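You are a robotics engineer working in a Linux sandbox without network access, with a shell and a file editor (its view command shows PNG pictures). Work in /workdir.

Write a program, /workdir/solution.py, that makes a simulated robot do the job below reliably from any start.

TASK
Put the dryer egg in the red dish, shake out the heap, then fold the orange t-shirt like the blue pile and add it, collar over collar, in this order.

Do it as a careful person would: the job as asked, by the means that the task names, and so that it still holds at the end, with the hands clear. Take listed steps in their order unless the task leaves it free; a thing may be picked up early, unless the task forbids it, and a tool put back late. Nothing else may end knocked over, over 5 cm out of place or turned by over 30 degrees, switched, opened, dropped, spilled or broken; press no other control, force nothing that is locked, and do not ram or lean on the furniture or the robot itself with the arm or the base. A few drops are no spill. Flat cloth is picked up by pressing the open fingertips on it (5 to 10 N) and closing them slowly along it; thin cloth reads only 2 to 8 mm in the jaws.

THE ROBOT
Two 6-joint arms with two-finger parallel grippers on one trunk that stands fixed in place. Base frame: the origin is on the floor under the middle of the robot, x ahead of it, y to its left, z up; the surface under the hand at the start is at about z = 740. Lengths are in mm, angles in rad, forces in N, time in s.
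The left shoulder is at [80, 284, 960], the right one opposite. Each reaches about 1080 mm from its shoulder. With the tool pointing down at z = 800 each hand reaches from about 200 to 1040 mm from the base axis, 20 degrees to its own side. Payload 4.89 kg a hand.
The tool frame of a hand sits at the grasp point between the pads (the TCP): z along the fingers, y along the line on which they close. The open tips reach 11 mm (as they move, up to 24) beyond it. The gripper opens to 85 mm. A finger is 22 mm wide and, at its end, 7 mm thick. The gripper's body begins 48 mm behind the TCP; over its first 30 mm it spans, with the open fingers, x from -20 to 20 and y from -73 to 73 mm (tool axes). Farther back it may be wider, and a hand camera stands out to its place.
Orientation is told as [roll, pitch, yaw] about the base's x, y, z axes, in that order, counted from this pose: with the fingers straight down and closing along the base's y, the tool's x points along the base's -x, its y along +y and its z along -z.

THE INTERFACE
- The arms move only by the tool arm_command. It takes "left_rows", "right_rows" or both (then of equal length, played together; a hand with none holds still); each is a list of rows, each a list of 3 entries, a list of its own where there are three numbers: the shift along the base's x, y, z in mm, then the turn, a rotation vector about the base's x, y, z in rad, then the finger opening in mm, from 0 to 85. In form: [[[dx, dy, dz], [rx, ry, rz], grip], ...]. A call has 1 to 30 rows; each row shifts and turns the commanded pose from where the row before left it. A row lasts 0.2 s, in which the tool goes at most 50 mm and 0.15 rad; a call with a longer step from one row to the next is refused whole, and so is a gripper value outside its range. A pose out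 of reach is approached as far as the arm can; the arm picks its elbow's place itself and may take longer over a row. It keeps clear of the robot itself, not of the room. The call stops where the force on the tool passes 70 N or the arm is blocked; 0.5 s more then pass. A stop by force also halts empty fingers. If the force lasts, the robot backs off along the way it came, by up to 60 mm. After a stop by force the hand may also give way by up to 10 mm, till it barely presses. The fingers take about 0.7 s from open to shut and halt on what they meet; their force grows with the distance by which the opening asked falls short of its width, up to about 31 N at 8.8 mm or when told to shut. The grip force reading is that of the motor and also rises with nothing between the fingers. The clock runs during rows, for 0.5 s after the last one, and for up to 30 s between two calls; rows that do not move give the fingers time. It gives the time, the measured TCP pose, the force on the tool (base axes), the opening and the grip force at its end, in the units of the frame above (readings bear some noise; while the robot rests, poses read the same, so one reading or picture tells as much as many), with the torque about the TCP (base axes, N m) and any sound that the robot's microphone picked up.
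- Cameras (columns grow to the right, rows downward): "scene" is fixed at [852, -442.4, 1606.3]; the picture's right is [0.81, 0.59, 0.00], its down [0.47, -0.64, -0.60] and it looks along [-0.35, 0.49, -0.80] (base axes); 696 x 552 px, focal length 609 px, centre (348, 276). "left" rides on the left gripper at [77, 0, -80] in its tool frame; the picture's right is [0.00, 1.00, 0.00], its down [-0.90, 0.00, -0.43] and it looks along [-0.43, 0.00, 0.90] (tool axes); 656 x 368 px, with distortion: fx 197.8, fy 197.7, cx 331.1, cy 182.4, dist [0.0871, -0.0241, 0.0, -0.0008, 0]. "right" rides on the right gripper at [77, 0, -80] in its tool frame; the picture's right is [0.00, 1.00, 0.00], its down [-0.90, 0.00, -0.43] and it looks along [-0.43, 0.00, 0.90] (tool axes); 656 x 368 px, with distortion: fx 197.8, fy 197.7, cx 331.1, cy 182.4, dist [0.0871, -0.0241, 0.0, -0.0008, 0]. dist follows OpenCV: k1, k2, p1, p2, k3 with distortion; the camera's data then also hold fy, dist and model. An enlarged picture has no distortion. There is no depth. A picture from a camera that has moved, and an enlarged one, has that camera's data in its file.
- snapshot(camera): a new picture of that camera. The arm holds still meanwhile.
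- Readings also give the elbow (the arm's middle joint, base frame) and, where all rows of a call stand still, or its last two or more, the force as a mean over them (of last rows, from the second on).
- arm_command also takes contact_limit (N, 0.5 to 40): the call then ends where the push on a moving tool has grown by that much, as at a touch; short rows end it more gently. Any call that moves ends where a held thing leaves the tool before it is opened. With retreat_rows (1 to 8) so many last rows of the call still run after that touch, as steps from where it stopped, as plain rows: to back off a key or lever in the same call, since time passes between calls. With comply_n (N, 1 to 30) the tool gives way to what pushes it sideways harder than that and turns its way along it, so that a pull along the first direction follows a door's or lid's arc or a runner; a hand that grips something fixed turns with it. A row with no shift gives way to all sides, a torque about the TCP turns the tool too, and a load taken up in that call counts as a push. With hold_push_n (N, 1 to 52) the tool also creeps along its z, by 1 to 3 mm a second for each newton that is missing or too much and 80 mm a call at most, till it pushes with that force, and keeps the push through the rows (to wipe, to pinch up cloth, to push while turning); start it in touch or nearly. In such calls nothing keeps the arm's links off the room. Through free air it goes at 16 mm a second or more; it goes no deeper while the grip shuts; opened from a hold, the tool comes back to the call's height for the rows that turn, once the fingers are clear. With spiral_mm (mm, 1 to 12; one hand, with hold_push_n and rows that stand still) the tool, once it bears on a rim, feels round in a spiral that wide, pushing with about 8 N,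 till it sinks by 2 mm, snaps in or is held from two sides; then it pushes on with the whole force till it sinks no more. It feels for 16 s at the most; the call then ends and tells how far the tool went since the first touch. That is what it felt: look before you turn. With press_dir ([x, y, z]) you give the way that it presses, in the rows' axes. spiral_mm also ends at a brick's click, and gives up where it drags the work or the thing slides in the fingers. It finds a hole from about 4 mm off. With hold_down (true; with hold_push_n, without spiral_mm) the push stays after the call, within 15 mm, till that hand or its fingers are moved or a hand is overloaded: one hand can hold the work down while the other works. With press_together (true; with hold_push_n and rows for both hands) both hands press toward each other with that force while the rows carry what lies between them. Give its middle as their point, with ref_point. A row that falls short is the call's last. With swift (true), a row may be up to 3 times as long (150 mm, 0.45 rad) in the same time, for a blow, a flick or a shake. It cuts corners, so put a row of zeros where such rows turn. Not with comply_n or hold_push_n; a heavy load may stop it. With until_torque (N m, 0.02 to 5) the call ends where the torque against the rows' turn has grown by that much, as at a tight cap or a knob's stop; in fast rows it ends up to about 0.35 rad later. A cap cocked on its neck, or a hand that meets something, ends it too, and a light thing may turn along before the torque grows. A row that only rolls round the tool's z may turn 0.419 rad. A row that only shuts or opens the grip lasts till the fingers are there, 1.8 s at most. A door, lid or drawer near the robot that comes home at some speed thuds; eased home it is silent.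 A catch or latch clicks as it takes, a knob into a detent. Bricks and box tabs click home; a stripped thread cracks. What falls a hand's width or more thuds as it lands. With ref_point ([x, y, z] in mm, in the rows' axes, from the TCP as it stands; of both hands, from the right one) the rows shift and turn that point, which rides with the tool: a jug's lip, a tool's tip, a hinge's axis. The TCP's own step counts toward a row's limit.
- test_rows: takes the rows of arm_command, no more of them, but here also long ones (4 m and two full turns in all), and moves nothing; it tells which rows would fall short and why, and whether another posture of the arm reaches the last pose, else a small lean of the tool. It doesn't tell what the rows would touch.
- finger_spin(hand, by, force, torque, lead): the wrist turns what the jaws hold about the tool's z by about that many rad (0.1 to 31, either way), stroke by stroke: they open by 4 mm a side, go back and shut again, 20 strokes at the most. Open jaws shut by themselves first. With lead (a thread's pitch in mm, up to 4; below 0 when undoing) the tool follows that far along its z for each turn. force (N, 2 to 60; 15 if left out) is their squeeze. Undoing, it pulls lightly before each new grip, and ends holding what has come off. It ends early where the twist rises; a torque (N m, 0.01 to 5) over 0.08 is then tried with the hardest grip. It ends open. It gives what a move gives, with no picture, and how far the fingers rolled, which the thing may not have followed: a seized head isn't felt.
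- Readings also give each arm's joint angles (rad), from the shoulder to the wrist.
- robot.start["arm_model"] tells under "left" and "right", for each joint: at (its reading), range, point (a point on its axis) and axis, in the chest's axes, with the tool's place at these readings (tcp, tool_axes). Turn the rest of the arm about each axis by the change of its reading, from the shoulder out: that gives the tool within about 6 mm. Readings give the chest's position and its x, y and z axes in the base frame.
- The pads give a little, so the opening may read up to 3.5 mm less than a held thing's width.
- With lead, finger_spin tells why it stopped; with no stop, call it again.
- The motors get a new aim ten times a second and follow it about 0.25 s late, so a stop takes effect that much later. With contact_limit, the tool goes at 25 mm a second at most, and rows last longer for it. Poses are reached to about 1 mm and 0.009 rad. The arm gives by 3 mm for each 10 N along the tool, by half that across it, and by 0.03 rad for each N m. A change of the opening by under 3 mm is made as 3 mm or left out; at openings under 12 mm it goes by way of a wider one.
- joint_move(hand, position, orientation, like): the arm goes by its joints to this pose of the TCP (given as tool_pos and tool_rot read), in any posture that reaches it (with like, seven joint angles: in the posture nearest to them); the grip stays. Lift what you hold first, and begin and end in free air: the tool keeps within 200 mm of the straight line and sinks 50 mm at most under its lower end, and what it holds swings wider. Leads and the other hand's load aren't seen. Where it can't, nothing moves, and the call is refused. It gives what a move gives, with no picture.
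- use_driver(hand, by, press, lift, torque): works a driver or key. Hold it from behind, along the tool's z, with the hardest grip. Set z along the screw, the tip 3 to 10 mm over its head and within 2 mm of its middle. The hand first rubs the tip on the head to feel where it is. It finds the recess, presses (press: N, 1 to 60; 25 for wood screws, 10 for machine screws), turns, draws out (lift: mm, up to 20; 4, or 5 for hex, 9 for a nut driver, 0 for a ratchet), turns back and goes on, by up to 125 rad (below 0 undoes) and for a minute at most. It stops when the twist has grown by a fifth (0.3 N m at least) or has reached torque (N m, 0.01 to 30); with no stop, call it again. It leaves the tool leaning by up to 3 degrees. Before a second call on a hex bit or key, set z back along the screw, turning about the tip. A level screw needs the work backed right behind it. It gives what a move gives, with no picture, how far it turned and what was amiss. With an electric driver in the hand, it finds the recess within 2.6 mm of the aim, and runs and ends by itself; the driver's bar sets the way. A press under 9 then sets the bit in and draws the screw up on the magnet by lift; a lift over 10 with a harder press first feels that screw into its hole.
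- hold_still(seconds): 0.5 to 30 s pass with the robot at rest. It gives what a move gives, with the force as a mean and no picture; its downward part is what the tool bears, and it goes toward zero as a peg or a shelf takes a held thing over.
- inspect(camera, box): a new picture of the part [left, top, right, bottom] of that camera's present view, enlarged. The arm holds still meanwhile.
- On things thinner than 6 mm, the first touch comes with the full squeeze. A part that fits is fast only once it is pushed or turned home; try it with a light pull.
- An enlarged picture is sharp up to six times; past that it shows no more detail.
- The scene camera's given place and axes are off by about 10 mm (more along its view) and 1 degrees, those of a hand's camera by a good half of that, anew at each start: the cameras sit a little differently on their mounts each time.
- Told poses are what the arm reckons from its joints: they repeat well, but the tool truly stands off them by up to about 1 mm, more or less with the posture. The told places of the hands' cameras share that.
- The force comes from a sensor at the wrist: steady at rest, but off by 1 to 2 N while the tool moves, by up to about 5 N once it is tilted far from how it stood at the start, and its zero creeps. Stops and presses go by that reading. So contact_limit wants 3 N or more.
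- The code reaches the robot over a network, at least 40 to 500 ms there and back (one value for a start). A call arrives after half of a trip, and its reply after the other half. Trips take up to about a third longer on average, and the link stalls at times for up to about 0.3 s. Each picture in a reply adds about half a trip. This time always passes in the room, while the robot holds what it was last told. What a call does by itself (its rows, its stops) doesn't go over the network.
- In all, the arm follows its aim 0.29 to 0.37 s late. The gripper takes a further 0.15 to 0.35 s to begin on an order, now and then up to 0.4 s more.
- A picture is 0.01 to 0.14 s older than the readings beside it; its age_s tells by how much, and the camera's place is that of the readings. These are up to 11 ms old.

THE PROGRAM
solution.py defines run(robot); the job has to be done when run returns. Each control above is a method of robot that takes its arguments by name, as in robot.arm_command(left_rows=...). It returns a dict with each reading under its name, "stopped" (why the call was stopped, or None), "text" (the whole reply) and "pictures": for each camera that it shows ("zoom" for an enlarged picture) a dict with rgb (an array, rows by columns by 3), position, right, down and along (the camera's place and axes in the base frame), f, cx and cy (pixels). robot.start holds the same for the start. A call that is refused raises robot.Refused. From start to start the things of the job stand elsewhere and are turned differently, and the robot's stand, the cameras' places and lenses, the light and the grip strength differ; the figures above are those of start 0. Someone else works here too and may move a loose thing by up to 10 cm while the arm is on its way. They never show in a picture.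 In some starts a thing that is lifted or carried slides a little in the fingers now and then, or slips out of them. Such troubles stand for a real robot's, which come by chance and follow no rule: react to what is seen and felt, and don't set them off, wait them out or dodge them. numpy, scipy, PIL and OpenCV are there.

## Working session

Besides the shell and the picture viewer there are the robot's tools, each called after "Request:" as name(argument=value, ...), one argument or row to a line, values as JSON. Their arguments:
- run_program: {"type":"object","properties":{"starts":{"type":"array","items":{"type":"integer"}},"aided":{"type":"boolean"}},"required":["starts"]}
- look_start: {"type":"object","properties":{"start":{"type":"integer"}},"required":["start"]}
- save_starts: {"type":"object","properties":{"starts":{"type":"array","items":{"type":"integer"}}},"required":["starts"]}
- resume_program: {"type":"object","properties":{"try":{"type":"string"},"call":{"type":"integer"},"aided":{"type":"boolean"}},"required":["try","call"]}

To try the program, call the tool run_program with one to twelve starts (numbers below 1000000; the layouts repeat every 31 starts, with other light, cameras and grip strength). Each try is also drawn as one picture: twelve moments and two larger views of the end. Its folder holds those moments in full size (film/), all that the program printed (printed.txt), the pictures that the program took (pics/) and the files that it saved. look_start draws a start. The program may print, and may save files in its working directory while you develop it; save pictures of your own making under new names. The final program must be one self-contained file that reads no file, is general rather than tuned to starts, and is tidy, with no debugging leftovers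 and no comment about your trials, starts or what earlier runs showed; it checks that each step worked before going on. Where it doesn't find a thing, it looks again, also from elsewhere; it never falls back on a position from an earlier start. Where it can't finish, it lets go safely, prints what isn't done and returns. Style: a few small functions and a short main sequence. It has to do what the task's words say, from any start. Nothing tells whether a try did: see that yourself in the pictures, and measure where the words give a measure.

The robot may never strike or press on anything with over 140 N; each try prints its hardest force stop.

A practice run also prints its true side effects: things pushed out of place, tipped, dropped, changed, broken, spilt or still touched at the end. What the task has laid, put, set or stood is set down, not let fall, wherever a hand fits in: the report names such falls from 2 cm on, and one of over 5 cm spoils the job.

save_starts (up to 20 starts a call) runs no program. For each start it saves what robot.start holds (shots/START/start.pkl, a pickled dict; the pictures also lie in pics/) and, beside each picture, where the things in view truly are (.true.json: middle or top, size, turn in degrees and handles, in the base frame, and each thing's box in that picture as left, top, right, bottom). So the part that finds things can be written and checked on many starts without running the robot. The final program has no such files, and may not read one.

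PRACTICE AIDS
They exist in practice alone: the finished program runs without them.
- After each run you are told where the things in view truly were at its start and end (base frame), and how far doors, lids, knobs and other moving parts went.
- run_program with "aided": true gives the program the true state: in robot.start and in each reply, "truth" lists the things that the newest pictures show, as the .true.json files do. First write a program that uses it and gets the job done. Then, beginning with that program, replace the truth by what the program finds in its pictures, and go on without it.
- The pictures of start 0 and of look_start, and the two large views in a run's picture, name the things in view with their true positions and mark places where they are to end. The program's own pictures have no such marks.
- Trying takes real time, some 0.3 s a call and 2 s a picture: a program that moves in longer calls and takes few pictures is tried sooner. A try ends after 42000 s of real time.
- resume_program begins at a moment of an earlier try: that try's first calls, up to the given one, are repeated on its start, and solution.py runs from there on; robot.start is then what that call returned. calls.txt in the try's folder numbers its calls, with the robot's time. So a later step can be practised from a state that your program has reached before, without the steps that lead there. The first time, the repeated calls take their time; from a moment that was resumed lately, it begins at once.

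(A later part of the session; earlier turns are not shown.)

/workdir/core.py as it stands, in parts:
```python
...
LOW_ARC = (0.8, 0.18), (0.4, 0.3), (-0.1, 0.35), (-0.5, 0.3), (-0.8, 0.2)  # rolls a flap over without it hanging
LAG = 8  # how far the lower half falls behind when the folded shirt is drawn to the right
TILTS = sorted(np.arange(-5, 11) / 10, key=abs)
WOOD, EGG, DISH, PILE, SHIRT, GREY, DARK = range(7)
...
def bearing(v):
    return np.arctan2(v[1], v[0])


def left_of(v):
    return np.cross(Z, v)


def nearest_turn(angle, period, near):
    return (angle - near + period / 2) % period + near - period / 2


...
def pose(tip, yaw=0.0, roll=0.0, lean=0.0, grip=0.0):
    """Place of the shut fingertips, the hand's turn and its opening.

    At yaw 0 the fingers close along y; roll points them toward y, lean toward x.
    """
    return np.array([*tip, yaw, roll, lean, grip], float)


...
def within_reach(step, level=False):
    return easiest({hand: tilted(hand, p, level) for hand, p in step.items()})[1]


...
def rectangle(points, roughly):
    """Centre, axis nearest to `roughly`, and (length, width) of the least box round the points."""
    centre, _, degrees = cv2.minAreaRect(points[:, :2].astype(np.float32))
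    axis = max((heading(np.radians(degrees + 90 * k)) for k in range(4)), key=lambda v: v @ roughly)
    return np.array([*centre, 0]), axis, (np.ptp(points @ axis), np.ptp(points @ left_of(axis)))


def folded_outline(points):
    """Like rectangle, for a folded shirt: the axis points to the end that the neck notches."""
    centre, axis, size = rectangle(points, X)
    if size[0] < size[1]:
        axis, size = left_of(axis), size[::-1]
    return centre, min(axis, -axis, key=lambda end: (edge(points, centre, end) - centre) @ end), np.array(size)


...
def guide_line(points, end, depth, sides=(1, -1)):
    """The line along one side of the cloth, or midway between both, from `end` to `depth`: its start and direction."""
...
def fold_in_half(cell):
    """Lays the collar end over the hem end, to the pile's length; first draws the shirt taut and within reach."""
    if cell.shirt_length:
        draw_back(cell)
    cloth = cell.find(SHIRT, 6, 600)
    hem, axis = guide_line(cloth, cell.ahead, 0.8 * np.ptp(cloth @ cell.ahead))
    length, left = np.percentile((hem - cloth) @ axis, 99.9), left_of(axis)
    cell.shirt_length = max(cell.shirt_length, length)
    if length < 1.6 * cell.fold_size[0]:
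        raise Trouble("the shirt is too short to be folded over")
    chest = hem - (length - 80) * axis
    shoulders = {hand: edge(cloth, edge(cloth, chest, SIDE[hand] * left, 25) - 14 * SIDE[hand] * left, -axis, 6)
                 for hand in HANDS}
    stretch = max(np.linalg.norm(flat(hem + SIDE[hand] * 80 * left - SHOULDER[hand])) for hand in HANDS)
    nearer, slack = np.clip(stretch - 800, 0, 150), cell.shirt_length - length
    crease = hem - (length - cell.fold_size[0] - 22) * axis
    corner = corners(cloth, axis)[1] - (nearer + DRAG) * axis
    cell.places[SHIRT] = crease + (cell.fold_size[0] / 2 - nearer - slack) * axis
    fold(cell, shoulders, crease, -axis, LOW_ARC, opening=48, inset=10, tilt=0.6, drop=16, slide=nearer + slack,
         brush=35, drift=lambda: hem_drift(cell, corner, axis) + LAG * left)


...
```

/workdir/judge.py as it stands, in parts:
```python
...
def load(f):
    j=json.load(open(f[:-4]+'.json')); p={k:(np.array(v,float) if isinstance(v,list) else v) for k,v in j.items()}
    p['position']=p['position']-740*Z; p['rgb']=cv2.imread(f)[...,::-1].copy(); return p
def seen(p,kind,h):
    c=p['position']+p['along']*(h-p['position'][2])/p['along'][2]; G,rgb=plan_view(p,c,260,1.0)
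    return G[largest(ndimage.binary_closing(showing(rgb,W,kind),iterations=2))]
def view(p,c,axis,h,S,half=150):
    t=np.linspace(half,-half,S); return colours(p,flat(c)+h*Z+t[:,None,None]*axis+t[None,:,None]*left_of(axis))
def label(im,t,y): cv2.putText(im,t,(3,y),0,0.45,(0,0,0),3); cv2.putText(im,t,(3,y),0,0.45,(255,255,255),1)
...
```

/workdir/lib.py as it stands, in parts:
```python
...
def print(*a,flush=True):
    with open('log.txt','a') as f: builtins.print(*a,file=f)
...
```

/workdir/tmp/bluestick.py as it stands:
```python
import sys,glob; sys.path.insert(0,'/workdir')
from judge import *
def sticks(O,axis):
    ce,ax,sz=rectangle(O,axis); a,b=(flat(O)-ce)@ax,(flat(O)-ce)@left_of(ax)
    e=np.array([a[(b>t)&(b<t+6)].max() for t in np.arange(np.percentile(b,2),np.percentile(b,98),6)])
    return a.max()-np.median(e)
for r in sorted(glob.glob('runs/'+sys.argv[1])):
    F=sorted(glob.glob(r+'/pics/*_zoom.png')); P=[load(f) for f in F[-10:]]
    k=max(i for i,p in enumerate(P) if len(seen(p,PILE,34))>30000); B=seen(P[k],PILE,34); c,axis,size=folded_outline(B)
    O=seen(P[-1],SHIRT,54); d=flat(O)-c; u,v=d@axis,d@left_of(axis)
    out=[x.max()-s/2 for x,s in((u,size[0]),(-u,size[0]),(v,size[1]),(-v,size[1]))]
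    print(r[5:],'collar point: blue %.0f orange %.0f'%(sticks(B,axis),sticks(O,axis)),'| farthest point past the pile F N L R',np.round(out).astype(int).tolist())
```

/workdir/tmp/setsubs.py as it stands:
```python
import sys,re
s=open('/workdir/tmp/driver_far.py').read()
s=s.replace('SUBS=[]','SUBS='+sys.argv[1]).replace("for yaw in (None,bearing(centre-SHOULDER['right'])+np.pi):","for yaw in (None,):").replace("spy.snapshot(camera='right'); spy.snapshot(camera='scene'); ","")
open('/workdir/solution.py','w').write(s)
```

View /workdir/tmp/v.png

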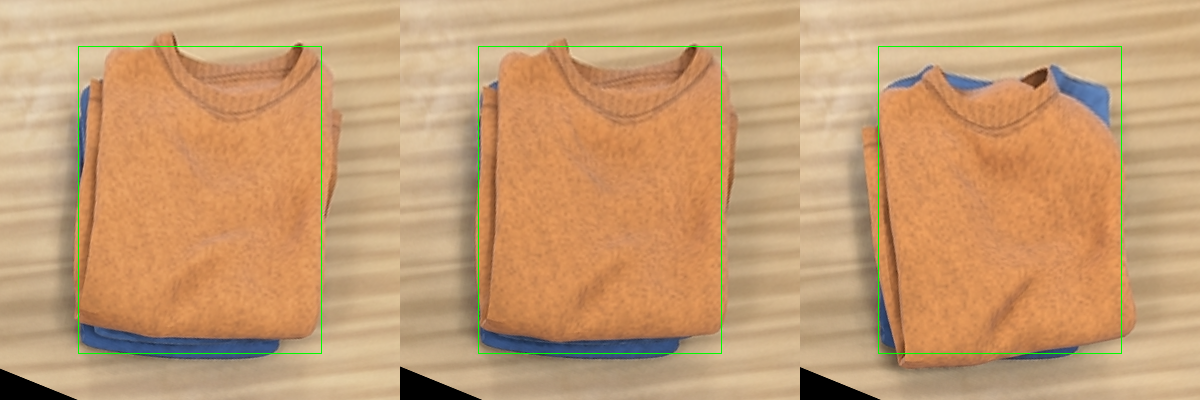

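```bash
cd /workdir && cat > tmp/leanfit.py <<'E'
import sys,glob; sys.path.insert(0,'/workdir')
from judge import *
for r in sorted([r for p in sys.argv[1].split(',') for r in glob.glob('runs/'+p)]):
    if 'Not done' in open(r+'/printed.txt').read(): continue
    P=[load(f) for f in sorted(glob.glob(r+'/pics/*_zoom.png'))[-6:]]
    k=max(i for i,p in enumerate(P) if len(seen(p,PILE,34))>30000); c,axis,size=folded_outline(seen(P[k],PILE,34)); laid=left_of(axis)
    ah=np.pi/4 if int(r.split('start')[1])%31==1 else 0
    yaw=nearest_turn(bearing(laid)-np.pi/2,np.pi,ah+0.6); goal=c+(103-size[0]/2)*axis+(25-size[1]/2)*laid
    lean=within_reach({'right':pose(goal+54*Z,yaw,0.45)})['right'][5]
    O=seen(P[-1],SHIRT,54); ce,ax,sz=rectangle(O,axis)
    try: g=-guide_line(O,-axis,160)[1]; g=np.degrees(nearest_turn(bearing(g)-bearing(axis),np.pi,0))
    except Exception: g=np.nan
    print(r[5:],'%.2f %.1f %.1f'%(lean,np.degrees(bearing(ax)-bearing(axis)),g),flush=True)
E
(python tmp/leanfit.py '062_*,063_*,064_*,065_*' > tmp/l1.txt & python tmp/leanfit.py '066_*,067_*,068_*,070_*,071_*' > tmp/l2.txt; wait); python - <<'E'
import numpy as np
R=[l.split() for f in('l1','l2') for l in open(f'/workdir/tmp/{f}.txt')]
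A=np.array([[float(x) for x in r[1:]] for r in R])
for v in sorted(set(np.round(A[:,0],1))):
    m=np.round(A[:,0],1)==v; print(v,m.sum(),A[m,1:].mean(0).round(1),A[m,1:].std(0).round(1),[r[0][-3:] for r,k in zip(R,m) if k][:12])
E
```

```text
0.0 99 [ 0.2 -0.8] [2.3 2.5] ['500', '501', '502', '503', '504', '505', '506', '507', '508', '509', '510', '511']
0.9 4 [-4.  -2.2] [1.1 1.9] ['528', '559', '621', '590']
```

```bash
cd /workdir && python tmp/setsubs.py "[('(1 - 2 * lean)','(1 - 8 * lean)')]"
```

```text
(no output)
```

Request:
resume_program(
  try="068_start621",
  call=126,
  aided=true,
)

```text
start 621: the program ran to its end; ended at 276 s after 10 calls; force stops 0; side effects: none; picture: runs/075_start621/film.png
truly, at the start (base frame, mm): dryer egg middle [747.0, -166.0, 761.0], turned -124.0 degrees; egg dish top [890.0, -288.0, 745.0], turned -38.0 degrees; orange t-shirt middle [533.0, 276.0, 771.0], its own corners (two of the hem, then the upper outer ends) [[523.0, 244.0, 748.0], [544.0, 260.0, 741.0], [637.0, 271.0, 741.0], [437.0, 315.0, 742.0]], the middle of its top edge [545.0, 321.0, 742.0], 22% lying open
truly, at the end (base frame, mm): dryer egg middle [889.0, -289.0, 766.0], turned -93.0 degrees; egg dish top [890.0, -288.0, 745.0], turned -38.0 degrees; orange t-shirt middle [1064.0, -157.0, 795.0], its own corners (two of the hem, then the upper outer ends) [[1108.0, -81.0, 791.0], [1157.0, -140.0, 789.0], [1034.0, -89.0, 792.0], [1127.0, -182.0, 798.0]], the middle of its top edge [1156.0, -98.0, 783.0], 26% lying open; folded blue t-shirt middle [1077.0, -144.0, 771.0], turned -53.0 degrees; folded blue t-shirt middle [1077.0, -147.0, 750.0], turned -55.0 degrees; red dish middle [890.0, -288.0, 755.0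], turned -38.0 degrees
pile [1068. -151.    0.] 37.1 [230. 182.]
centre [-7.0, -2.0, 795.0]
corners [[99.0, -88.0, 788.0], [97.0, 74.0, 789.0], [-102.0, 84.0, 789.0], [-97.0, -91.0, 791.0]]
own_corners [[74.0, 32.0, 791.0], [78.0, -45.0, 789.0], [10.0, 70.0, 792.0], [28.0, -60.0, 798.0]]
neck [102.0, -11.0, 783.0]
```

Request:
resume_program(
  try="065_start559",
  call=130,
  aided=true,
)

```text
start 559: the program ran to its end; ended at 334 s after 41 calls; force stops 0; side effects: none; picture: runs/076_start559/film.png
truly, at the start (base frame, mm): dryer egg middle [747.0, -166.0, 761.0], turned -124.0 degrees; egg dish top [891.0, -288.0, 745.0], turned -38.0 degrees; orange t-shirt middle [533.0, 276.0, 771.0], its own corners (two of the hem, then the upper outer ends) [[523.0, 244.0, 748.0], [543.0, 261.0, 741.0], [637.0, 271.0, 741.0], [437.0, 315.0, 742.0]], the middle of its top edge [545.0, 322.0, 742.0], 22% lying open
truly, at the end (base frame, mm): dryer egg middle [887.0, -290.0, 766.0], turned -94.0 degrees; egg dish top [891.0, -288.0, 745.0], turned -38.0 degrees; orange t-shirt middle [1060.0, -158.0, 796.0], its own corners (two of the hem, then the upper outer ends) [[1117.0, -71.0, 789.0], [1128.0, -105.0, 794.0], [1041.0, -120.0, 790.0], [1068.0, -177.0, 795.0]], the middle of its top edge [1144.0, -104.0, 784.0], 23% lying open; folded blue t-shirt middle [1077.0, -144.0, 771.0], turned -53.0 degrees; folded blue t-shirt middle [1077.0, -147.0, 750.0], turned -55.0 degrees; red dish middle [891.0, -288.0, 755.0], turned -38.0 degrees
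pile [1065. -147.    0.] 37.3 [228. 180.]
centre [-11.0, -6.0, 796.0]
corners [[95.0, -86.0, 786.0], [84.0, 86.0, 794.0], [-113.0, 67.0, 798.0], [-95.0, -95.0, 783.0]]
own_corners [[87.0, 29.0, 789.0], [75.0, -5.0, 794.0], [-3.0, 36.0, 790.0], [-16.0, -26.0, 795.0]]
neck [88.0, -14.0, 784.0]
```

Request:
resume_program(
  try="064_start528",
  call=127,
  aided=true,
)

```text
start 528: the program ran to its end; ended at 312 s after 41 calls; force stops 0; side effects: none; picture: runs/077_start528/film.png
truly, at the start (base frame, mm): dryer egg middle [747.0, -166.0, 761.0], turned -124.0 degrees; egg dish top [890.0, -288.0, 745.0], turned -38.0 degrees; orange t-shirt middle [533.0, 276.0, 771.0], its own corners (two of the hem, then the upper outer ends) [[523.0, 244.0, 748.0], [544.0, 260.0, 741.0], [637.0, 271.0, 741.0], [437.0, 315.0, 742.0]], the middle of its top edge [545.0, 321.0, 742.0], 22% lying open
truly, at the end (base frame, mm): dryer egg middle [890.0, -285.0, 766.0], turned -93.0 degrees; egg dish top [890.0, -288.0, 745.0], turned -38.0 degrees; orange t-shirt middle [1060.0, -161.0, 796.0], its own corners (two of the hem, then the upper outer ends) [[1107.0, -76.0, 790.0], [1142.0, -121.0, 789.0], [1025.0, -117.0, 790.0], [1070.0, -170.0, 793.0]], the middle of its top edge [1152.0, -114.0, 787.0], 24% lying open; folded blue t-shirt middle [1077.0, -144.0, 771.0], turned -53.0 degrees; folded blue t-shirt middle [1077.0, -147.0, 750.0], turned -55.0 degrees; red dish middle [890.0, -288.0, 755.0], turned -38.0 degrees
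pile [1068. -149.    0.] 37.1 [229. 182.]
centre [-14.0, -5.0, 796.0]
corners [[81.0, -86.0, 800.0], [77.0, 78.0, 801.0], [-113.0, 75.0, 795.0], [-91.0, -101.0, 798.0]]
own_corners [[75.0, 34.0, 790.0], [76.0, -23.0, 789.0], [-15.0, 51.0, 790.0], [-11.0, -18.0, 793.0]]
neck [88.0, -23.0, 787.0]
```

Request:
resume_program(
  try="071_start590",
  call=128,
  aided=true,
)

```text
start 590: the program ran to its end; ended at 355 s after 41 calls; force stops 0; side effects: none; picture: runs/078_start590/film.png
truly, at the start (base frame, mm): dryer egg middle [747.0, -166.0, 761.0], turned -124.0 degrees; egg dish top [890.0, -288.0, 745.0], turned -38.0 degrees; orange t-shirt middle [533.0, 276.0, 771.0], its own corners (two of the hem, then the upper outer ends) [[523.0, 244.0, 748.0], [544.0, 260.0, 741.0], [637.0, 271.0, 741.0], [437.0, 315.0, 742.0]], the middle of its top edge [545.0, 321.0, 742.0], 22% lying open; red dish middle [890.0, -288.0, 755.0], turned -38.0 degrees
truly, at the end (base frame, mm): dryer egg middle [888.0, -289.0, 766.0], turned -93.0 degrees; egg dish top [890.0, -288.0, 745.0], turned -38.0 degrees; orange t-shirt middle [1060.0, -159.0, 796.0], its own corners (two of the hem, then the upper outer ends) [[1104.0, -66.0, 791.0], [1146.0, -118.0, 793.0], [1033.0, -84.0, 793.0], [1110.0, -172.0, 800.0]], the middle of its top edge [1146.0, -106.0, 784.0], 24% lying open; folded blue t-shirt middle [1077.0, -144.0, 771.0], turned -53.0 degrees; folded blue t-shirt middle [1077.0, -147.0, 750.0], turned -55.0 degrees; red dish middle [890.0, -288.0, 755.0], turned -38.0 degrees
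pile [1067. -148.    0.] 36.9 [229. 181.]
centre [-12.0, -5.0, 796.0]
corners [[-91.0, -93.0, 785.0], [88.0, -85.0, 794.0], [72.0, 106.0, 789.0], [-113.0, 65.0, 793.0]]
own_corners [[79.0, 43.0, 791.0], [81.0, -23.0, 793.0], [11.0, 72.0, 793.0], [20.0, -45.0, 800.0]]
neck [89.0, -14.0, 784.0]
```

```bash
cd /workdir && cp core.py solution.py && python - <<'E'
import cv2,glob,numpy as np
cv2.imwrite('/workdir/tmp/v.png',np.hstack([cv2.imread(f)[:,:400] for f in sorted(glob.glob('/workdir/runs/07[5-9]_start*/end.png'))]))
E
```

```text
(no output)
```

View /workdir/tmp/v.png

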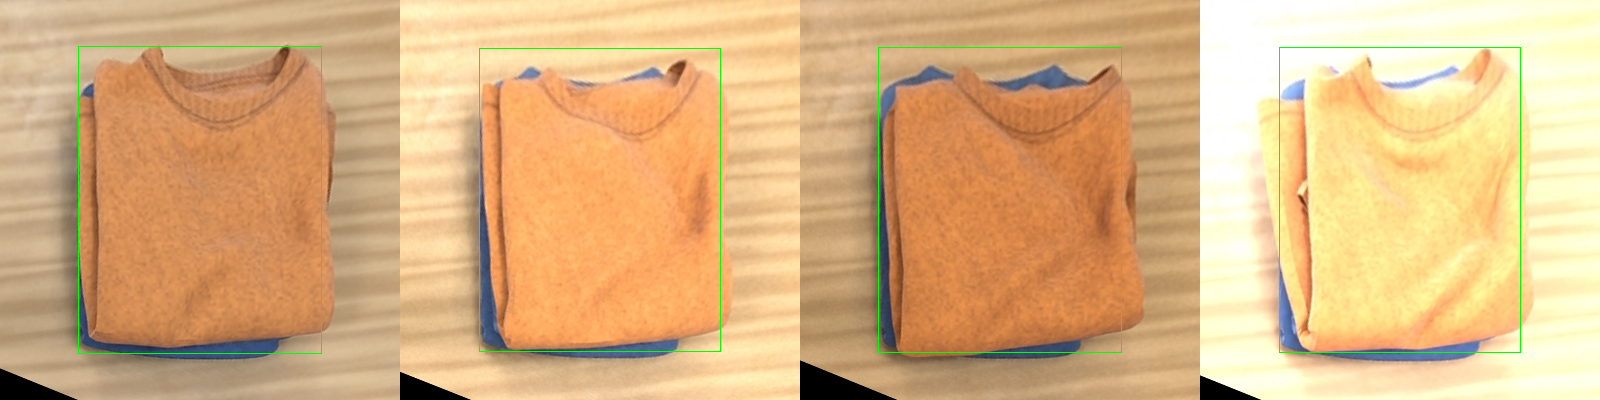

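```bash
cd /workdir && python - <<'E'
s=open('core.py').read()
def sub(a,b):
    global s
    assert s.count(a)==1,a; s=s.replace(a,b)
sub('(1 - 2 * lean)','(1 - 5 * lean)')
sub('LAG = 8  # how far the lower half falls behind when the folded shirt is drawn to the right','LAG = 0.025  # how far the lower half falls behind for each mm that the folded shirt is drawn to the right')
sub('''    cell.places[SHIRT] = crease + (cell.fold_size[0] / 2 - nearer - slack) * axis
''','''    lag = LAG * ((crease - cell.places[PILE]) @ left)
    cell.places[SHIRT] = crease + (cell.fold_size[0] / 2 - nearer - slack) * axis
''')
sub('axis) + LAG * left)','axis) + lag * left)')
open('core.py','w').write(s)
E
diff tmp/sol_071.py core.py; cp core.py solution.py; cp core.py tmp/sol_079.py; awk 'length>120' core.py | wc -l; python -c "import solution"
```

```text
27c27
< LAG = 8  # how far the lower half falls behind when the folded shirt is drawn to the right
---
> LAG = 0.025  # how far the lower half falls behind for each mm that the folded shirt is drawn to the right
829a830
>     lag = LAG * ((crease - cell.places[PILE]) @ left)
832c833
<          brush=35, drift=lambda: hem_drift(cell, corner, axis) + LAG * left)
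---
>          brush=35, drift=lambda: hem_drift(cell, corner, axis) + lag * left)
873c874
<     slant, turn = slant - 0.4 * lean, turn - skew * (1 - 2 * lean)
---
>     slant, turn = slant - 0.4 * lean, turn - skew * (1 - 5 * lean)
0
```

Request:
run_program(
  starts=[652,683,588,589,602,603,604,605,606,607,608,609],
)

```text
start 652: the program ran to its end; ended at 272 s after 154 calls; force stops 0; side effects: none; picture: runs/079_start652/film.png
truly, at the start (base frame, mm): dryer egg middle [747.0, -166.0, 761.0], turned -124.0 degrees; egg dish top [890.0, -288.0, 745.0], turned -38.0 degrees; orange t-shirt middle [533.0, 276.0, 771.0], its own corners (two of the hem, then the upper outer ends) [[523.0, 244.0, 748.0], [544.0, 260.0, 741.0], [637.0, 271.0, 741.0], [437.0, 315.0, 742.0]], the middle of its top edge [545.0, 321.0, 742.0], 22% lying open
truly, at the end (base frame, mm): dryer egg middle [886.0, -291.0, 766.0], turned -96.0 degrees; egg dish top [890.0, -288.0, 745.0], turned -38.0 degrees; orange t-shirt middle [1067.0, -158.0, 796.0], its own corners (two of the hem, then the upper outer ends) [[1130.0, -96.0, 797.0], [1156.0, -154.0, 783.0], [1045.0, -108.0, 791.0], [1105.0, -160.0, 793.0]], the middle of its top edge [1160.0, -111.0, 783.0], 26% lying open

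start 683: the program ran to its end; ended at 264 s after 140 calls; force stops 0; side effects: none; picture: runs/079_start683/film.png
truly, at the start (base frame, mm): dryer egg middle [747.0, -166.0, 761.0], turned -124.0 degrees; egg dish top [890.0, -288.0, 745.0], turned -38.0 degrees; orange t-shirt middle [533.0, 276.0, 771.0], its own corners (two of the hem, then the upper outer ends) [[523.0, 244.0, 748.0], [544.0, 260.0, 741.0], [637.0, 271.0, 741.0], [437.0, 315.0, 742.0]], the middle of its top edge [545.0, 321.0, 742.0], 22% lying open; red dish middle [890.0, -288.0, 755.0], turned -38.0 degrees
truly, at the end (base frame, mm): dryer egg middle [889.0, -285.0, 766.0], turned -91.0 degrees; egg dish top [890.0, -288.0, 745.0], turned -38.0 degrees; orange t-shirt middle [1054.0, -152.0, 796.0], its own corners (two of the hem, then the upper outer ends) [[1103.0, -74.0, 798.0], [1138.0, -119.0, 790.0], [1023.0, -111.0, 790.0], [1095.0, -171.0, 797.0]], the middle of its top edge [1132.0, -88.0, 789.0], 24% lying open

start 588: the program ran to its end; ended at 304 s after 143 calls; force stops 0; side effects: none; picture: runs/079_start588/film.png
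truly, at the start (base frame, mm): dryer egg middle [562.0, -223.0, 761.0], turned 135.0 degrees; egg dish top [587.0, -420.0, 745.0], turned -96.0 degrees; orange t-shirt middle [807.0, 209.0, 770.0], its own corners (two of the hem, then the upper outer ends) [[773.0, 204.0, 748.0], [797.0, 193.0, 741.0], [846.0, 113.0, 741.0], [801.0, 312.0, 742.0]], the middle of its top edge [853.0, 217.0, 742.0], 21% lying open; red dish middle [587.0, -420.0, 755.0], turned -96.0 degrees
truly, at the end (base frame, mm): dryer egg middle [591.0, -419.0, 766.0], turned 118.0 degrees; egg dish top [587.0, -420.0, 745.0], turned -96.0 degrees; orange t-shirt middle [793.0, -416.0, 796.0], its own corners (two of the hem, then the upper outer ends) [[884.0, -357.0, 793.0], [884.0, -397.0, 792.0], [800.0, -347.0, 791.0], [810.0, -450.0, 794.0]], the middle of its top edge [900.0, -396.0, 795.0], 24% lying open; red dish middle [587.0, -420.0, 755.0], turned -96.0 degrees

start 589: the program ran to its end; ended at 366 s after 175 calls; force stops 0; side effects: none; picture: runs/079_start589/film.png
truly, at the start (base frame, mm): dryer egg middle [572.0, -144.0, 761.0], turned 155.0 degrees; egg dish top [585.0, -289.0, 745.0], turned -80.0 degrees; orange t-shirt middle [723.0, 395.0, 771.0], its own corners (two of the hem, then the upper outer ends) [[697.0, 374.0, 748.0], [723.0, 375.0, 741.0], [805.0, 330.0, 741.0], [667.0, 481.0, 742.0]], the middle of its top edge [760.0, 424.0, 742.0], 21% lying open; red dish middle [585.0, -289.0, 755.0], turned -80.0 degrees; folded blue t-shirt middle [796.0, -290.0, 771.0], turned -88.0 degrees; folded blue t-shirt middle [794.0, -286.0, 750.0], turned -90.0 degrees
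truly, at the end (base frame, mm): dryer egg middle [586.0, -285.0, 766.0], turned 135.0 degrees; egg dish top [585.0, -289.0, 745.0], turned -80.0 degrees; orange t-shirt middle [780.0, -284.0, 796.0], its own corners (two of the hem, then the upper outer ends) [[887.0, -266.0, 806.0], [882.0, -297.0, 793.0], [765.0, -320.0, 790.0], [819.0, -254.0, 790.0]], the middle of its top edge [876.0, -280.0, 803.0], 23% lying open
spread: the collar is pleated or tucked under

start 602: the program ran to its end; ended at 339 s after 141 calls; force stops 0; side effects: none; picture: runs/079_start602/film.png
truly, at the start (base frame, mm): dryer egg middle [477.0, -44.0, 761.0], turned -162.0 degrees; egg dish top [489.0, -225.0, 745.0], turned -100.0 degrees; orange t-shirt middle [635.0, 402.0, 771.0], its own corners (two of the hem, then the upper outer ends) [[605.0, 387.0, 748.0], [632.0, 384.0, 741.0], [705.0, 325.0, 741.0], [594.0, 498.0, 742.0]], the middle of its top edge [676.0, 425.0, 742.0], 22% lying open; red dish middle [489.0, -225.0, 755.0], turned -100.0 degrees; folded blue t-shirt middle [712.0, -222.0, 771.0], turned -83.0 degrees; folded blue t-shirt middle [712.0, -214.0, 750.0], turned -85.0 degrees
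truly, at the end (base frame, mm): dryer egg middle [492.0, -223.0, 766.0], turned -146.0 degrees; egg dish top [489.0, -225.0, 745.0], turned -100.0 degrees; orange t-shirt middle [697.0, -226.0, 796.0], its own corners (two of the hem, then the upper outer ends) [[792.0, -185.0, 797.0], [793.0, -231.0, 798.0], [707.0, -168.0, 791.0], [711.0, -259.0, 795.0]], the middle of its top edge [802.0, -207.0, 792.0], 24% lying open

start 603: the program ran to its end; ended at 260 s after 140 calls; force stops 0; side effects: none; picture: runs/079_start603/film.png
truly, at the start (base frame, mm): dryer egg middle [413.0, -97.0, 761.0], turned -168.0 degrees; egg dish top [382.0, -339.0, 745.0], turned -79.0 degrees; orange t-shirt middle [525.0, 356.0, 771.0], its own corners (two of the hem, then the upper outer ends) [[500.0, 333.0, 748.0], [527.0, 337.0, 741.0], [612.0, 298.0, 741.0], [463.0, 438.0, 742.0]], the middle of its top edge [560.0, 388.0, 742.0], 21% lying open; folded blue t-shirt middle [609.0, -322.0, 771.0], turned -100.0 degrees; folded blue t-shirt middle [607.0, -323.0, 750.0], turned -102.0 degrees; red dish middle [382.0, -339.0, 755.0], turned -79.0 degrees
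truly, at the end (base frame, mm): dryer egg middle [383.0, -338.0, 766.0], turned -131.0 degrees; egg dish top [382.0, -339.0, 745.0], turned -79.0 degrees; orange t-shirt middle [598.0, -312.0, 795.0], its own corners (two of the hem, then the upper outer ends) [[704.0, -306.0, 791.0], [682.0, -355.0, 790.0], [615.0, -277.0, 796.0], [603.0, -336.0, 793.0]], the middle of its top edge [694.0, -321.0, 790.0], 25% lying open; red dish middle [382.0, -339.0, 755.0], turned -79.0 degrees

start 604: the program ran to its end; ended at 370 s after 165 calls; force stops 0; side effects: none; picture: runs/079_start604/film.png
truly, at the start (base frame, mm): dryer egg middle [484.0, -159.0, 761.0], turned -177.0 degrees; egg dish top [453.0, -368.0, 745.0], turned -91.0 degrees; orange t-shirt middle [650.0, 326.0, 770.0], its own corners (two of the hem, then the upper outer ends) [[616.0, 323.0, 748.0], [639.0, 310.0, 741.0], [685.0, 228.0, 741.0], [648.0, 430.0, 742.0]], the middle of its top edge [696.0, 332.0, 742.0], 21% lying open; folded blue t-shirt middle [673.0, -361.0, 771.0], turned -73.0 degrees; folded blue t-shirt middle [671.0, -353.0, 750.0], turned -76.0 degrees; red dish middle [453.0, -368.0, 755.0], turned -91.0 degrees
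truly, at the end (base frame, mm): dryer egg middle [450.0, -363.0, 766.0], turned -147.0 degrees; egg dish top [453.0, -368.0, 745.0], turned -91.0 degrees; orange t-shirt middle [555.0, 16.0, 743.0], its own corners (two of the hem, then the upper outer ends) [[712.0, 217.0, 749.0], [430.0, 251.0, 745.0], [324.0, -70.0, 726.0], [779.0, -118.0, 753.0]], the middle of its top edge [534.0, -187.0, 743.0], 95% lying open; red dish middle [453.0, -368.0, 755.0], turned -91.0 degrees
spread: the fingers lost their hold
spread: the shirt does not lie flat
spread: stopped in row 2 (left hand): the held thing left the tool; the commanded pose is now the measured one
spread: the collar is pleated or tucked under
Not done: shake out the heap; fold the t-shirt; add it to the pile

start 605: the program ran to its end; ended at 316 s after 142 calls; force stops 0; side effects: none; picture: runs/079_start605/film.png
truly, at the start (base frame, mm): dryer egg middle [556.0, -88.0, 761.0], turned 172.0 degrees; egg dish top [619.0, -312.0, 745.0], turned -87.0 degrees; orange t-shirt middle [802.0, 325.0, 770.0], its own corners (two of the hem, then the upper outer ends) [[769.0, 318.0, 748.0], [793.0, 308.0, 741.0], [848.0, 232.0, 741.0], [788.0, 428.0, 742.0]], the middle of its top edge [847.0, 336.0, 742.0], 21% lying open; red dish middle [619.0, -312.0, 755.0], turned -87.0 degrees
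truly, at the end (base frame, mm): dryer egg middle [622.0, -311.0, 766.0], turned 132.0 degrees; egg dish top [619.0, -312.0, 745.0], turned -87.0 degrees; orange t-shirt middle [819.0, -316.0, 796.0], its own corners (two of the hem, then the upper outer ends) [[912.0, -305.0, 792.0], [899.0, -335.0, 791.0], [850.0, -262.0, 790.0], [830.0, -367.0, 796.0]], the middle of its top edge [926.0, -317.0, 784.0], 24% lying open

start 606: the program ran to its end; ended at 314 s after 145 calls; force stops 0; side effects: none; picture: runs/079_start606/film.png
truly, at the start (base frame, mm): dryer egg middle [576.0, -86.0, 761.0], turned 155.0 degrees; egg dish top [595.0, -330.0, 745.0], turned -85.0 degrees; orange t-shirt middle [705.0, 393.0, 771.0], its own corners (two of the hem, then the upper outer ends) [[675.0, 378.0, 748.0], [701.0, 375.0, 741.0], [774.0, 316.0, 741.0], [665.0, 489.0, 742.0]], the middle of its top edge [746.0, 416.0, 742.0], 21% lying open; red dish middle [595.0, -330.0, 755.0], turned -85.0 degrees; folded blue t-shirt middle [820.0, -335.0, 771.0], turned -99.0 degrees; folded blue t-shirt middle [818.0, -337.0, 750.0], turned -102.0 degrees
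truly, at the end (base frame, mm): dryer egg middle [598.0, -330.0, 766.0], turned 137.0 degrees; egg dish top [595.0, -330.0, 745.0], turned -85.0 degrees; orange t-shirt middle [804.0, -335.0, 797.0], its own corners (two of the hem, then the upper outer ends) [[905.0, -339.0, 793.0], [887.0, -356.0, 791.0], [819.0, -283.0, 791.0], [813.0, -389.0, 794.0]], the middle of its top edge [909.0, -350.0, 791.0], 23% lying open

start 607: the program ran to its end; ended at 346 s after 176 calls; force stops 0; side effects: none; picture: runs/079_start607/film.png
truly, at the start (base frame, mm): dryer egg middle [308.0, -200.0, 761.0], turned -176.0 degrees; egg dish top [362.0, -381.0, 745.0], turned -86.0 degrees; orange t-shirt middle [475.0, 325.0, 771.0], its own corners (two of the hem, then the upper outer ends) [[451.0, 301.0, 748.0], [477.0, 306.0, 741.0], [564.0, 270.0, 741.0], [410.0, 405.0, 742.0]], the middle of its top edge [509.0, 358.0, 742.0], 22% lying open; folded blue t-shirt middle [577.0, -372.0, 771.0], turned -101.0 degrees; folded blue t-shirt middle [575.0, -373.0, 750.0], turned -104.0 degrees; red dish middle [362.0, -381.0, 755.0], turned -86.0 degrees
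truly, at the end (base frame, mm): dryer egg middle [369.0, -379.0, 766.0], turned -139.0 degrees; egg dish top [362.0, -381.0, 745.0], turned -86.0 degrees; orange t-shirt middle [563.0, -374.0, 796.0], its own corners (two of the hem, then the upper outer ends) [[659.0, -381.0, 791.0], [649.0, -412.0, 792.0], [561.0, -379.0, 786.0], [597.0, -335.0, 790.0]], the middle of its top edge [667.0, -389.0, 789.0], 25% lying open; red dish middle [362.0, -381.0, 755.0], turned -86.0 degrees; folded blue t-shirt middle [577.0, -372.0, 771.0], turned -101.0 degrees
spread: the collar is pleated or tucked under

start 608: the program ran to its end; ended at 263 s after 143 calls; force stops 0; side effects: none; picture: runs/079_start608/film.png
truly, at the start (base frame, mm): dryer egg middle [479.0, -169.0, 761.0], turned 167.0 degrees; egg dish top [443.0, -345.0, 745.0], turned -97.0 degrees; orange t-shirt middle [636.0, 341.0, 771.0], its own corners (two of the hem, then the upper outer ends) [[606.0, 327.0, 748.0], [632.0, 323.0, 741.0], [703.0, 261.0, 741.0], [599.0, 438.0, 742.0]], the middle of its top edge [678.0, 363.0, 742.0], 22% lying open; folded blue t-shirt middle [662.0, -342.0, 771.0], turned -104.0 degrees; folded blue t-shirt middle [660.0, -340.0, 750.0], turned -107.0 degrees; red dish middle [443.0, -345.0, 755.0], turned -97.0 degrees
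truly, at the end (base frame, mm): dryer egg middle [443.0, -344.0, 766.0], turned -149.0 degrees; egg dish top [443.0, -345.0, 745.0], turned -97.0 degrees; orange t-shirt middle [651.0, -337.0, 796.0], its own corners (two of the hem, then the upper outer ends) [[761.0, -336.0, 792.0], [738.0, -380.0, 793.0], [661.0, -290.0, 790.0], [650.0, -387.0, 794.0]], the middle of its top edge [749.0, -363.0, 789.0], 24% lying open; red dish middle [443.0, -345.0, 755.0], turned -97.0 degrees

start 609: the program ran to its end; ended at 294 s after 143 calls; force stops 0; side effects: none; picture: runs/079_start609/film.png
truly, at the start (base frame, mm): dryer egg middle [461.0, -55.0, 761.0], turned 166.0 degrees; egg dish top [490.0, -281.0, 745.0], turned -84.0 degrees; orange t-shirt middle [696.0, 414.0, 771.0], its own corners (two of the hem, then the upper outer ends) [[664.0, 402.0, 748.0], [690.0, 395.0, 741.0], [755.0, 328.0, 741.0], [667.0, 513.0, 742.0]], the middle of its top edge [739.0, 431.0, 742.0], 21% lying open; red dish middle [490.0, -281.0, 755.0], turned -84.0 degrees; folded blue t-shirt middle [704.0, -270.0, 771.0], turned -87.0 degrees; folded blue t-shirt middle [703.0, -265.0, 750.0], turned -90.0 degrees
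truly, at the end (base frame, mm): dryer egg middle [494.0, -278.0, 766.0], turned 135.0 degrees; egg dish top [490.0, -281.0, 745.0], turned -84.0 degrees; orange t-shirt middle [690.0, -262.0, 796.0], its own corners (two of the hem, then the upper outer ends) [[793.0, -226.0, 792.0], [785.0, -273.0, 790.0], [690.0, -191.0, 790.0], [711.0, -323.0, 796.0]], the middle of its top edge [791.0, -270.0, 790.0], 24% lying open
```

```bash
cd /workdir && G='079_start652,079_start683,079_start588,079_start589,079_start602,079_start603,079_start605,079_start606,079_start607,079_start608,079_start609'; python tmp/bluestick.py $G; python judge.py $G 300 6 b; cp tmp/v.png tmp/v079.png
```

```text
079_start588 pile 217x176 -5x-3 +2d fill 0.92 F-5 N-3 L+3 R-9 stick [5, 2, 2, 3] 
079_start589 pile 224x182 -8x-3 -2d fill 0.89 F-9 N-2 L+1 R-9 stick [3, 1, 9, 5] spread: the collar is pleated or tucked under
079_start602 pile 213x173 -3x-3 +4d fill 0.92 F-4 N-0 L-2 R+0 stick [5, 3, 1, 3] 
079_start603 pile 222x180 -10x+9 +0d fill 0.90 F-10 N-8 L+8 R-4 stick [8, 4, 4, 3] 
079_start605 pile 223x181 -2x-2 -5d fill 0.89 F+3 N-15 L+6 R-2 stick [11, 5, 2, 3] 
079_start606 pile 216x176 -6x-12 -3d fill 0.91 F-7 N-6 L-10 R-4 stick [7, 3, 2, 2] 
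079_start607 pile 220x179 -5x+5 +3d fill 0.89 F-7 N-2 L-9 R+8 stick [7, 1, 4, 8] spread: the collar is pleated or tucked under
079_start608 pile 215x175 -9x-2 -1d fill 0.92 F-6 N-10 L+1 R-6 stick [8, 1, 0, 2] 
079_start609 pile 219x178 -17x-2 -0d fill 0.93 F-10 N-10 L+6 R-11 stick [7, 2, 1, 3] 
079_start652 pile 227x181 -17x+19 -6d fill 0.82 F-9 N-10 L-8 R+20 stick [14, 5, 6, 8] 
079_start683 pile 221x176 -17x+8 +5d fill 0.86 F-14 N-6 L+9 R-2 stick [11, 5, 2, 2] 
```

View /workdir/tmp/v079.png

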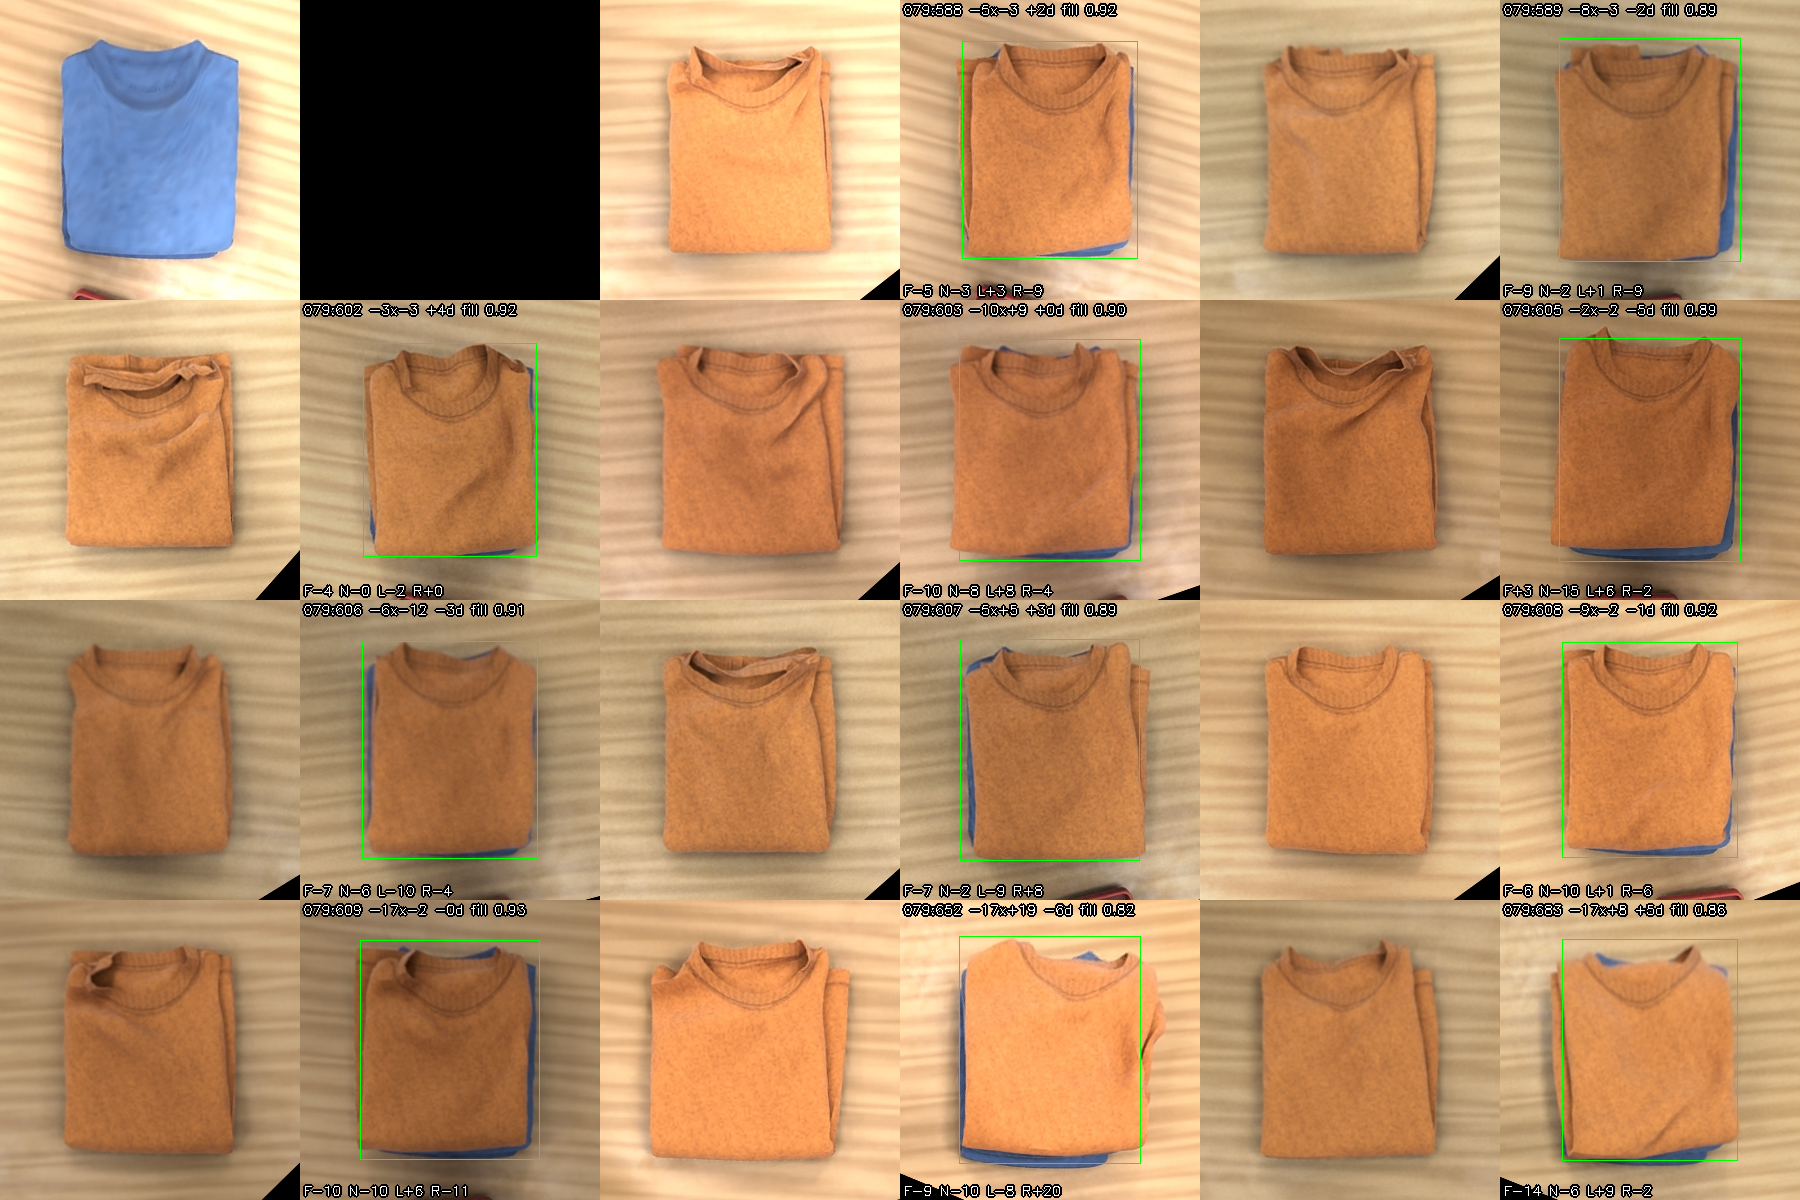

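View /workdir/runs/079_start604/film.png

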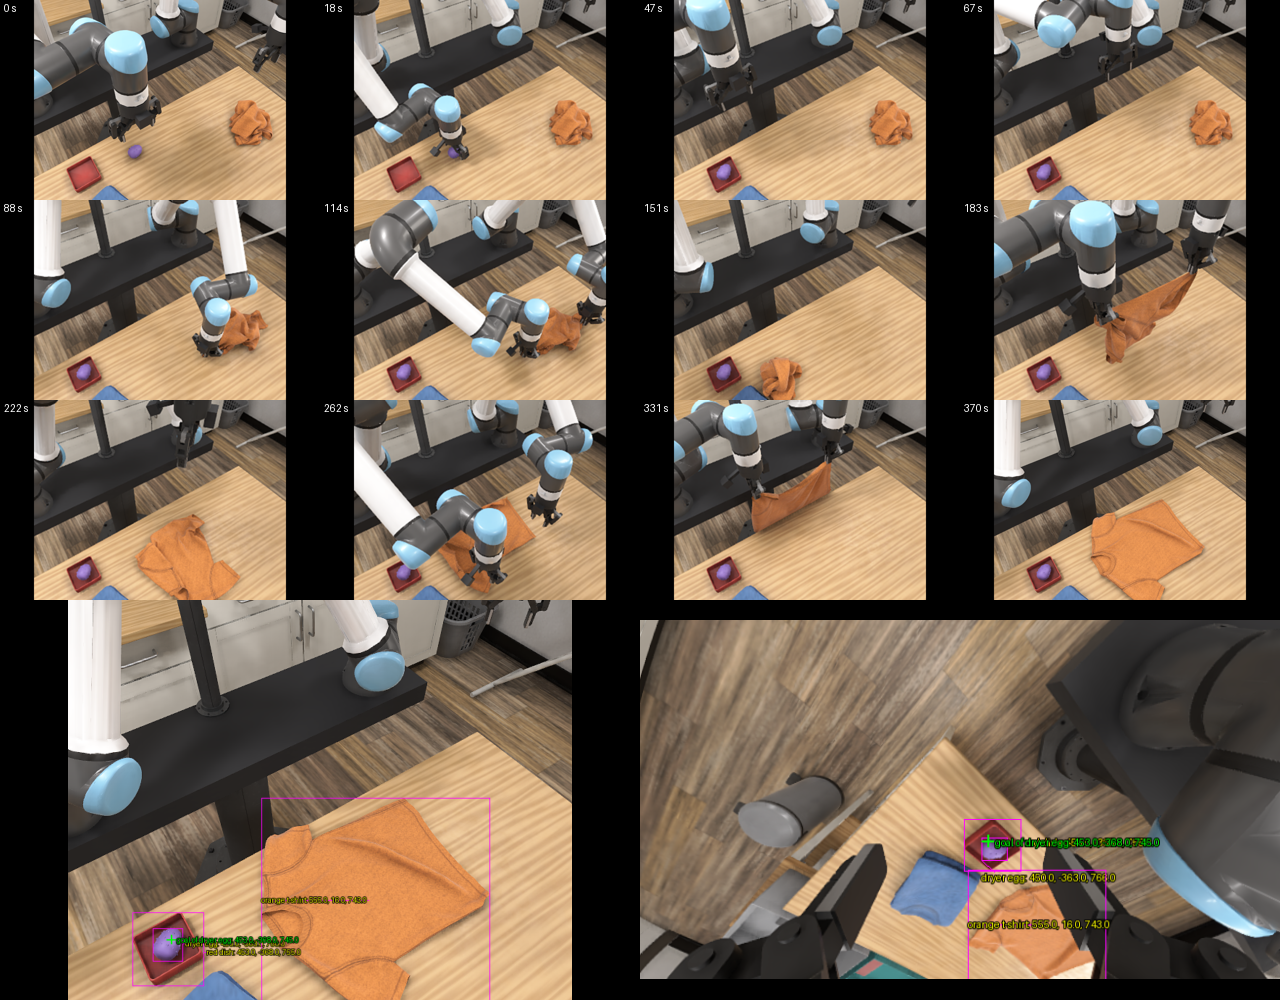

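```bash
cd /workdir && sed -n 50,100p runs/079_start604/calls.txt | tr '\n' ';'; ls runs/079_start604/pics/*_zoom.png | xargs -n1 basename | tr '\n' ' '; python - <<'E'
import sys,glob; sys.path.insert(0,'/workdir')
from judge import *
F=sorted(glob.glob('runs/079_start604/pics/*_zoom.png'))[13:]; L=[]
for f in F[:20]:
    im=view(load(f),np.array([580,80,0.]),X,4,380,420); label(im,f[-12:],14); L.append(im)
while len(L)%5: L.append(L[0]*0)
cv2.imwrite('tmp/v.png',np.vstack([np.hstack(L[i:i+5]) for i in range(0,len(L),5)])[...,::-1])
E
```

```text
50 98.5 s arm_command;51 98.7 s inspect;52 103.1 s arm_command;53 105.5 s arm_command;54 106.8 s arm_command;55 107.9 s arm_command;56 113.8 s arm_command;57 117.6 s arm_command;58 121.1 s arm_command;59 135.5 s arm_command;60 138.3 s arm_command;61 139.7 s arm_command;62 141.6 s arm_command;63 143.1 s arm_command;64 146.7 s arm_command;65 147.0 s inspect;66 151.4 s arm_command;67 151.8 s snapshot;68 152.3 s snapshot;69 154.5 s arm_command;70 154.8 s snapshot;71 155.2 s snapshot;72 158.3 s arm_command;73 158.7 s inspect;74 164.0 s arm_command;75 166.3 s arm_command;76 168.6 s arm_command;77 169.7 s arm_command;78 170.8 s arm_command;79 173.5 s arm_command;80 178.5 s arm_command;81 179.9 s arm_command;82 183.4 s arm_command;83 187.2 s arm_command;84 190.5 s arm_command;85 191.9 s arm_command;86 195.1 s arm_command;87 195.3 s inspect;88 199.5 s arm_command;89 201.0 s arm_command;90 202.3 s arm_command;91 204.2 s arm_command;92 211.1 s arm_command;93 213.4 s arm_command;94 214.7 s arm_command;95 219.0 s arm_command;96 219.3 s inspect;97 221.1 s arm_command;98 222.4 s arm_command;99 223.5 s arm_command;100 224.8 s arm_command;009_zoom.png 012_zoom.png 024_zoom.png 026_zoom.png 029_zoom.png 031_zoom.png 034_zoom.png 036_zoom.png 039_zoom.png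 041_zoom.png 044_zoom.png 046_zoom.png 049_zoom.png 051_zoom.png 065_zoom.png 084_zoom.png 093_zoom.png 111_zoom.png 121_zoom.png 128_zoom.png 142_zoom.png 153_zoom.png 168_zoom.png 170_zoom.png 172_zoom.png 183_zoom.png 194_zoom.png 
```

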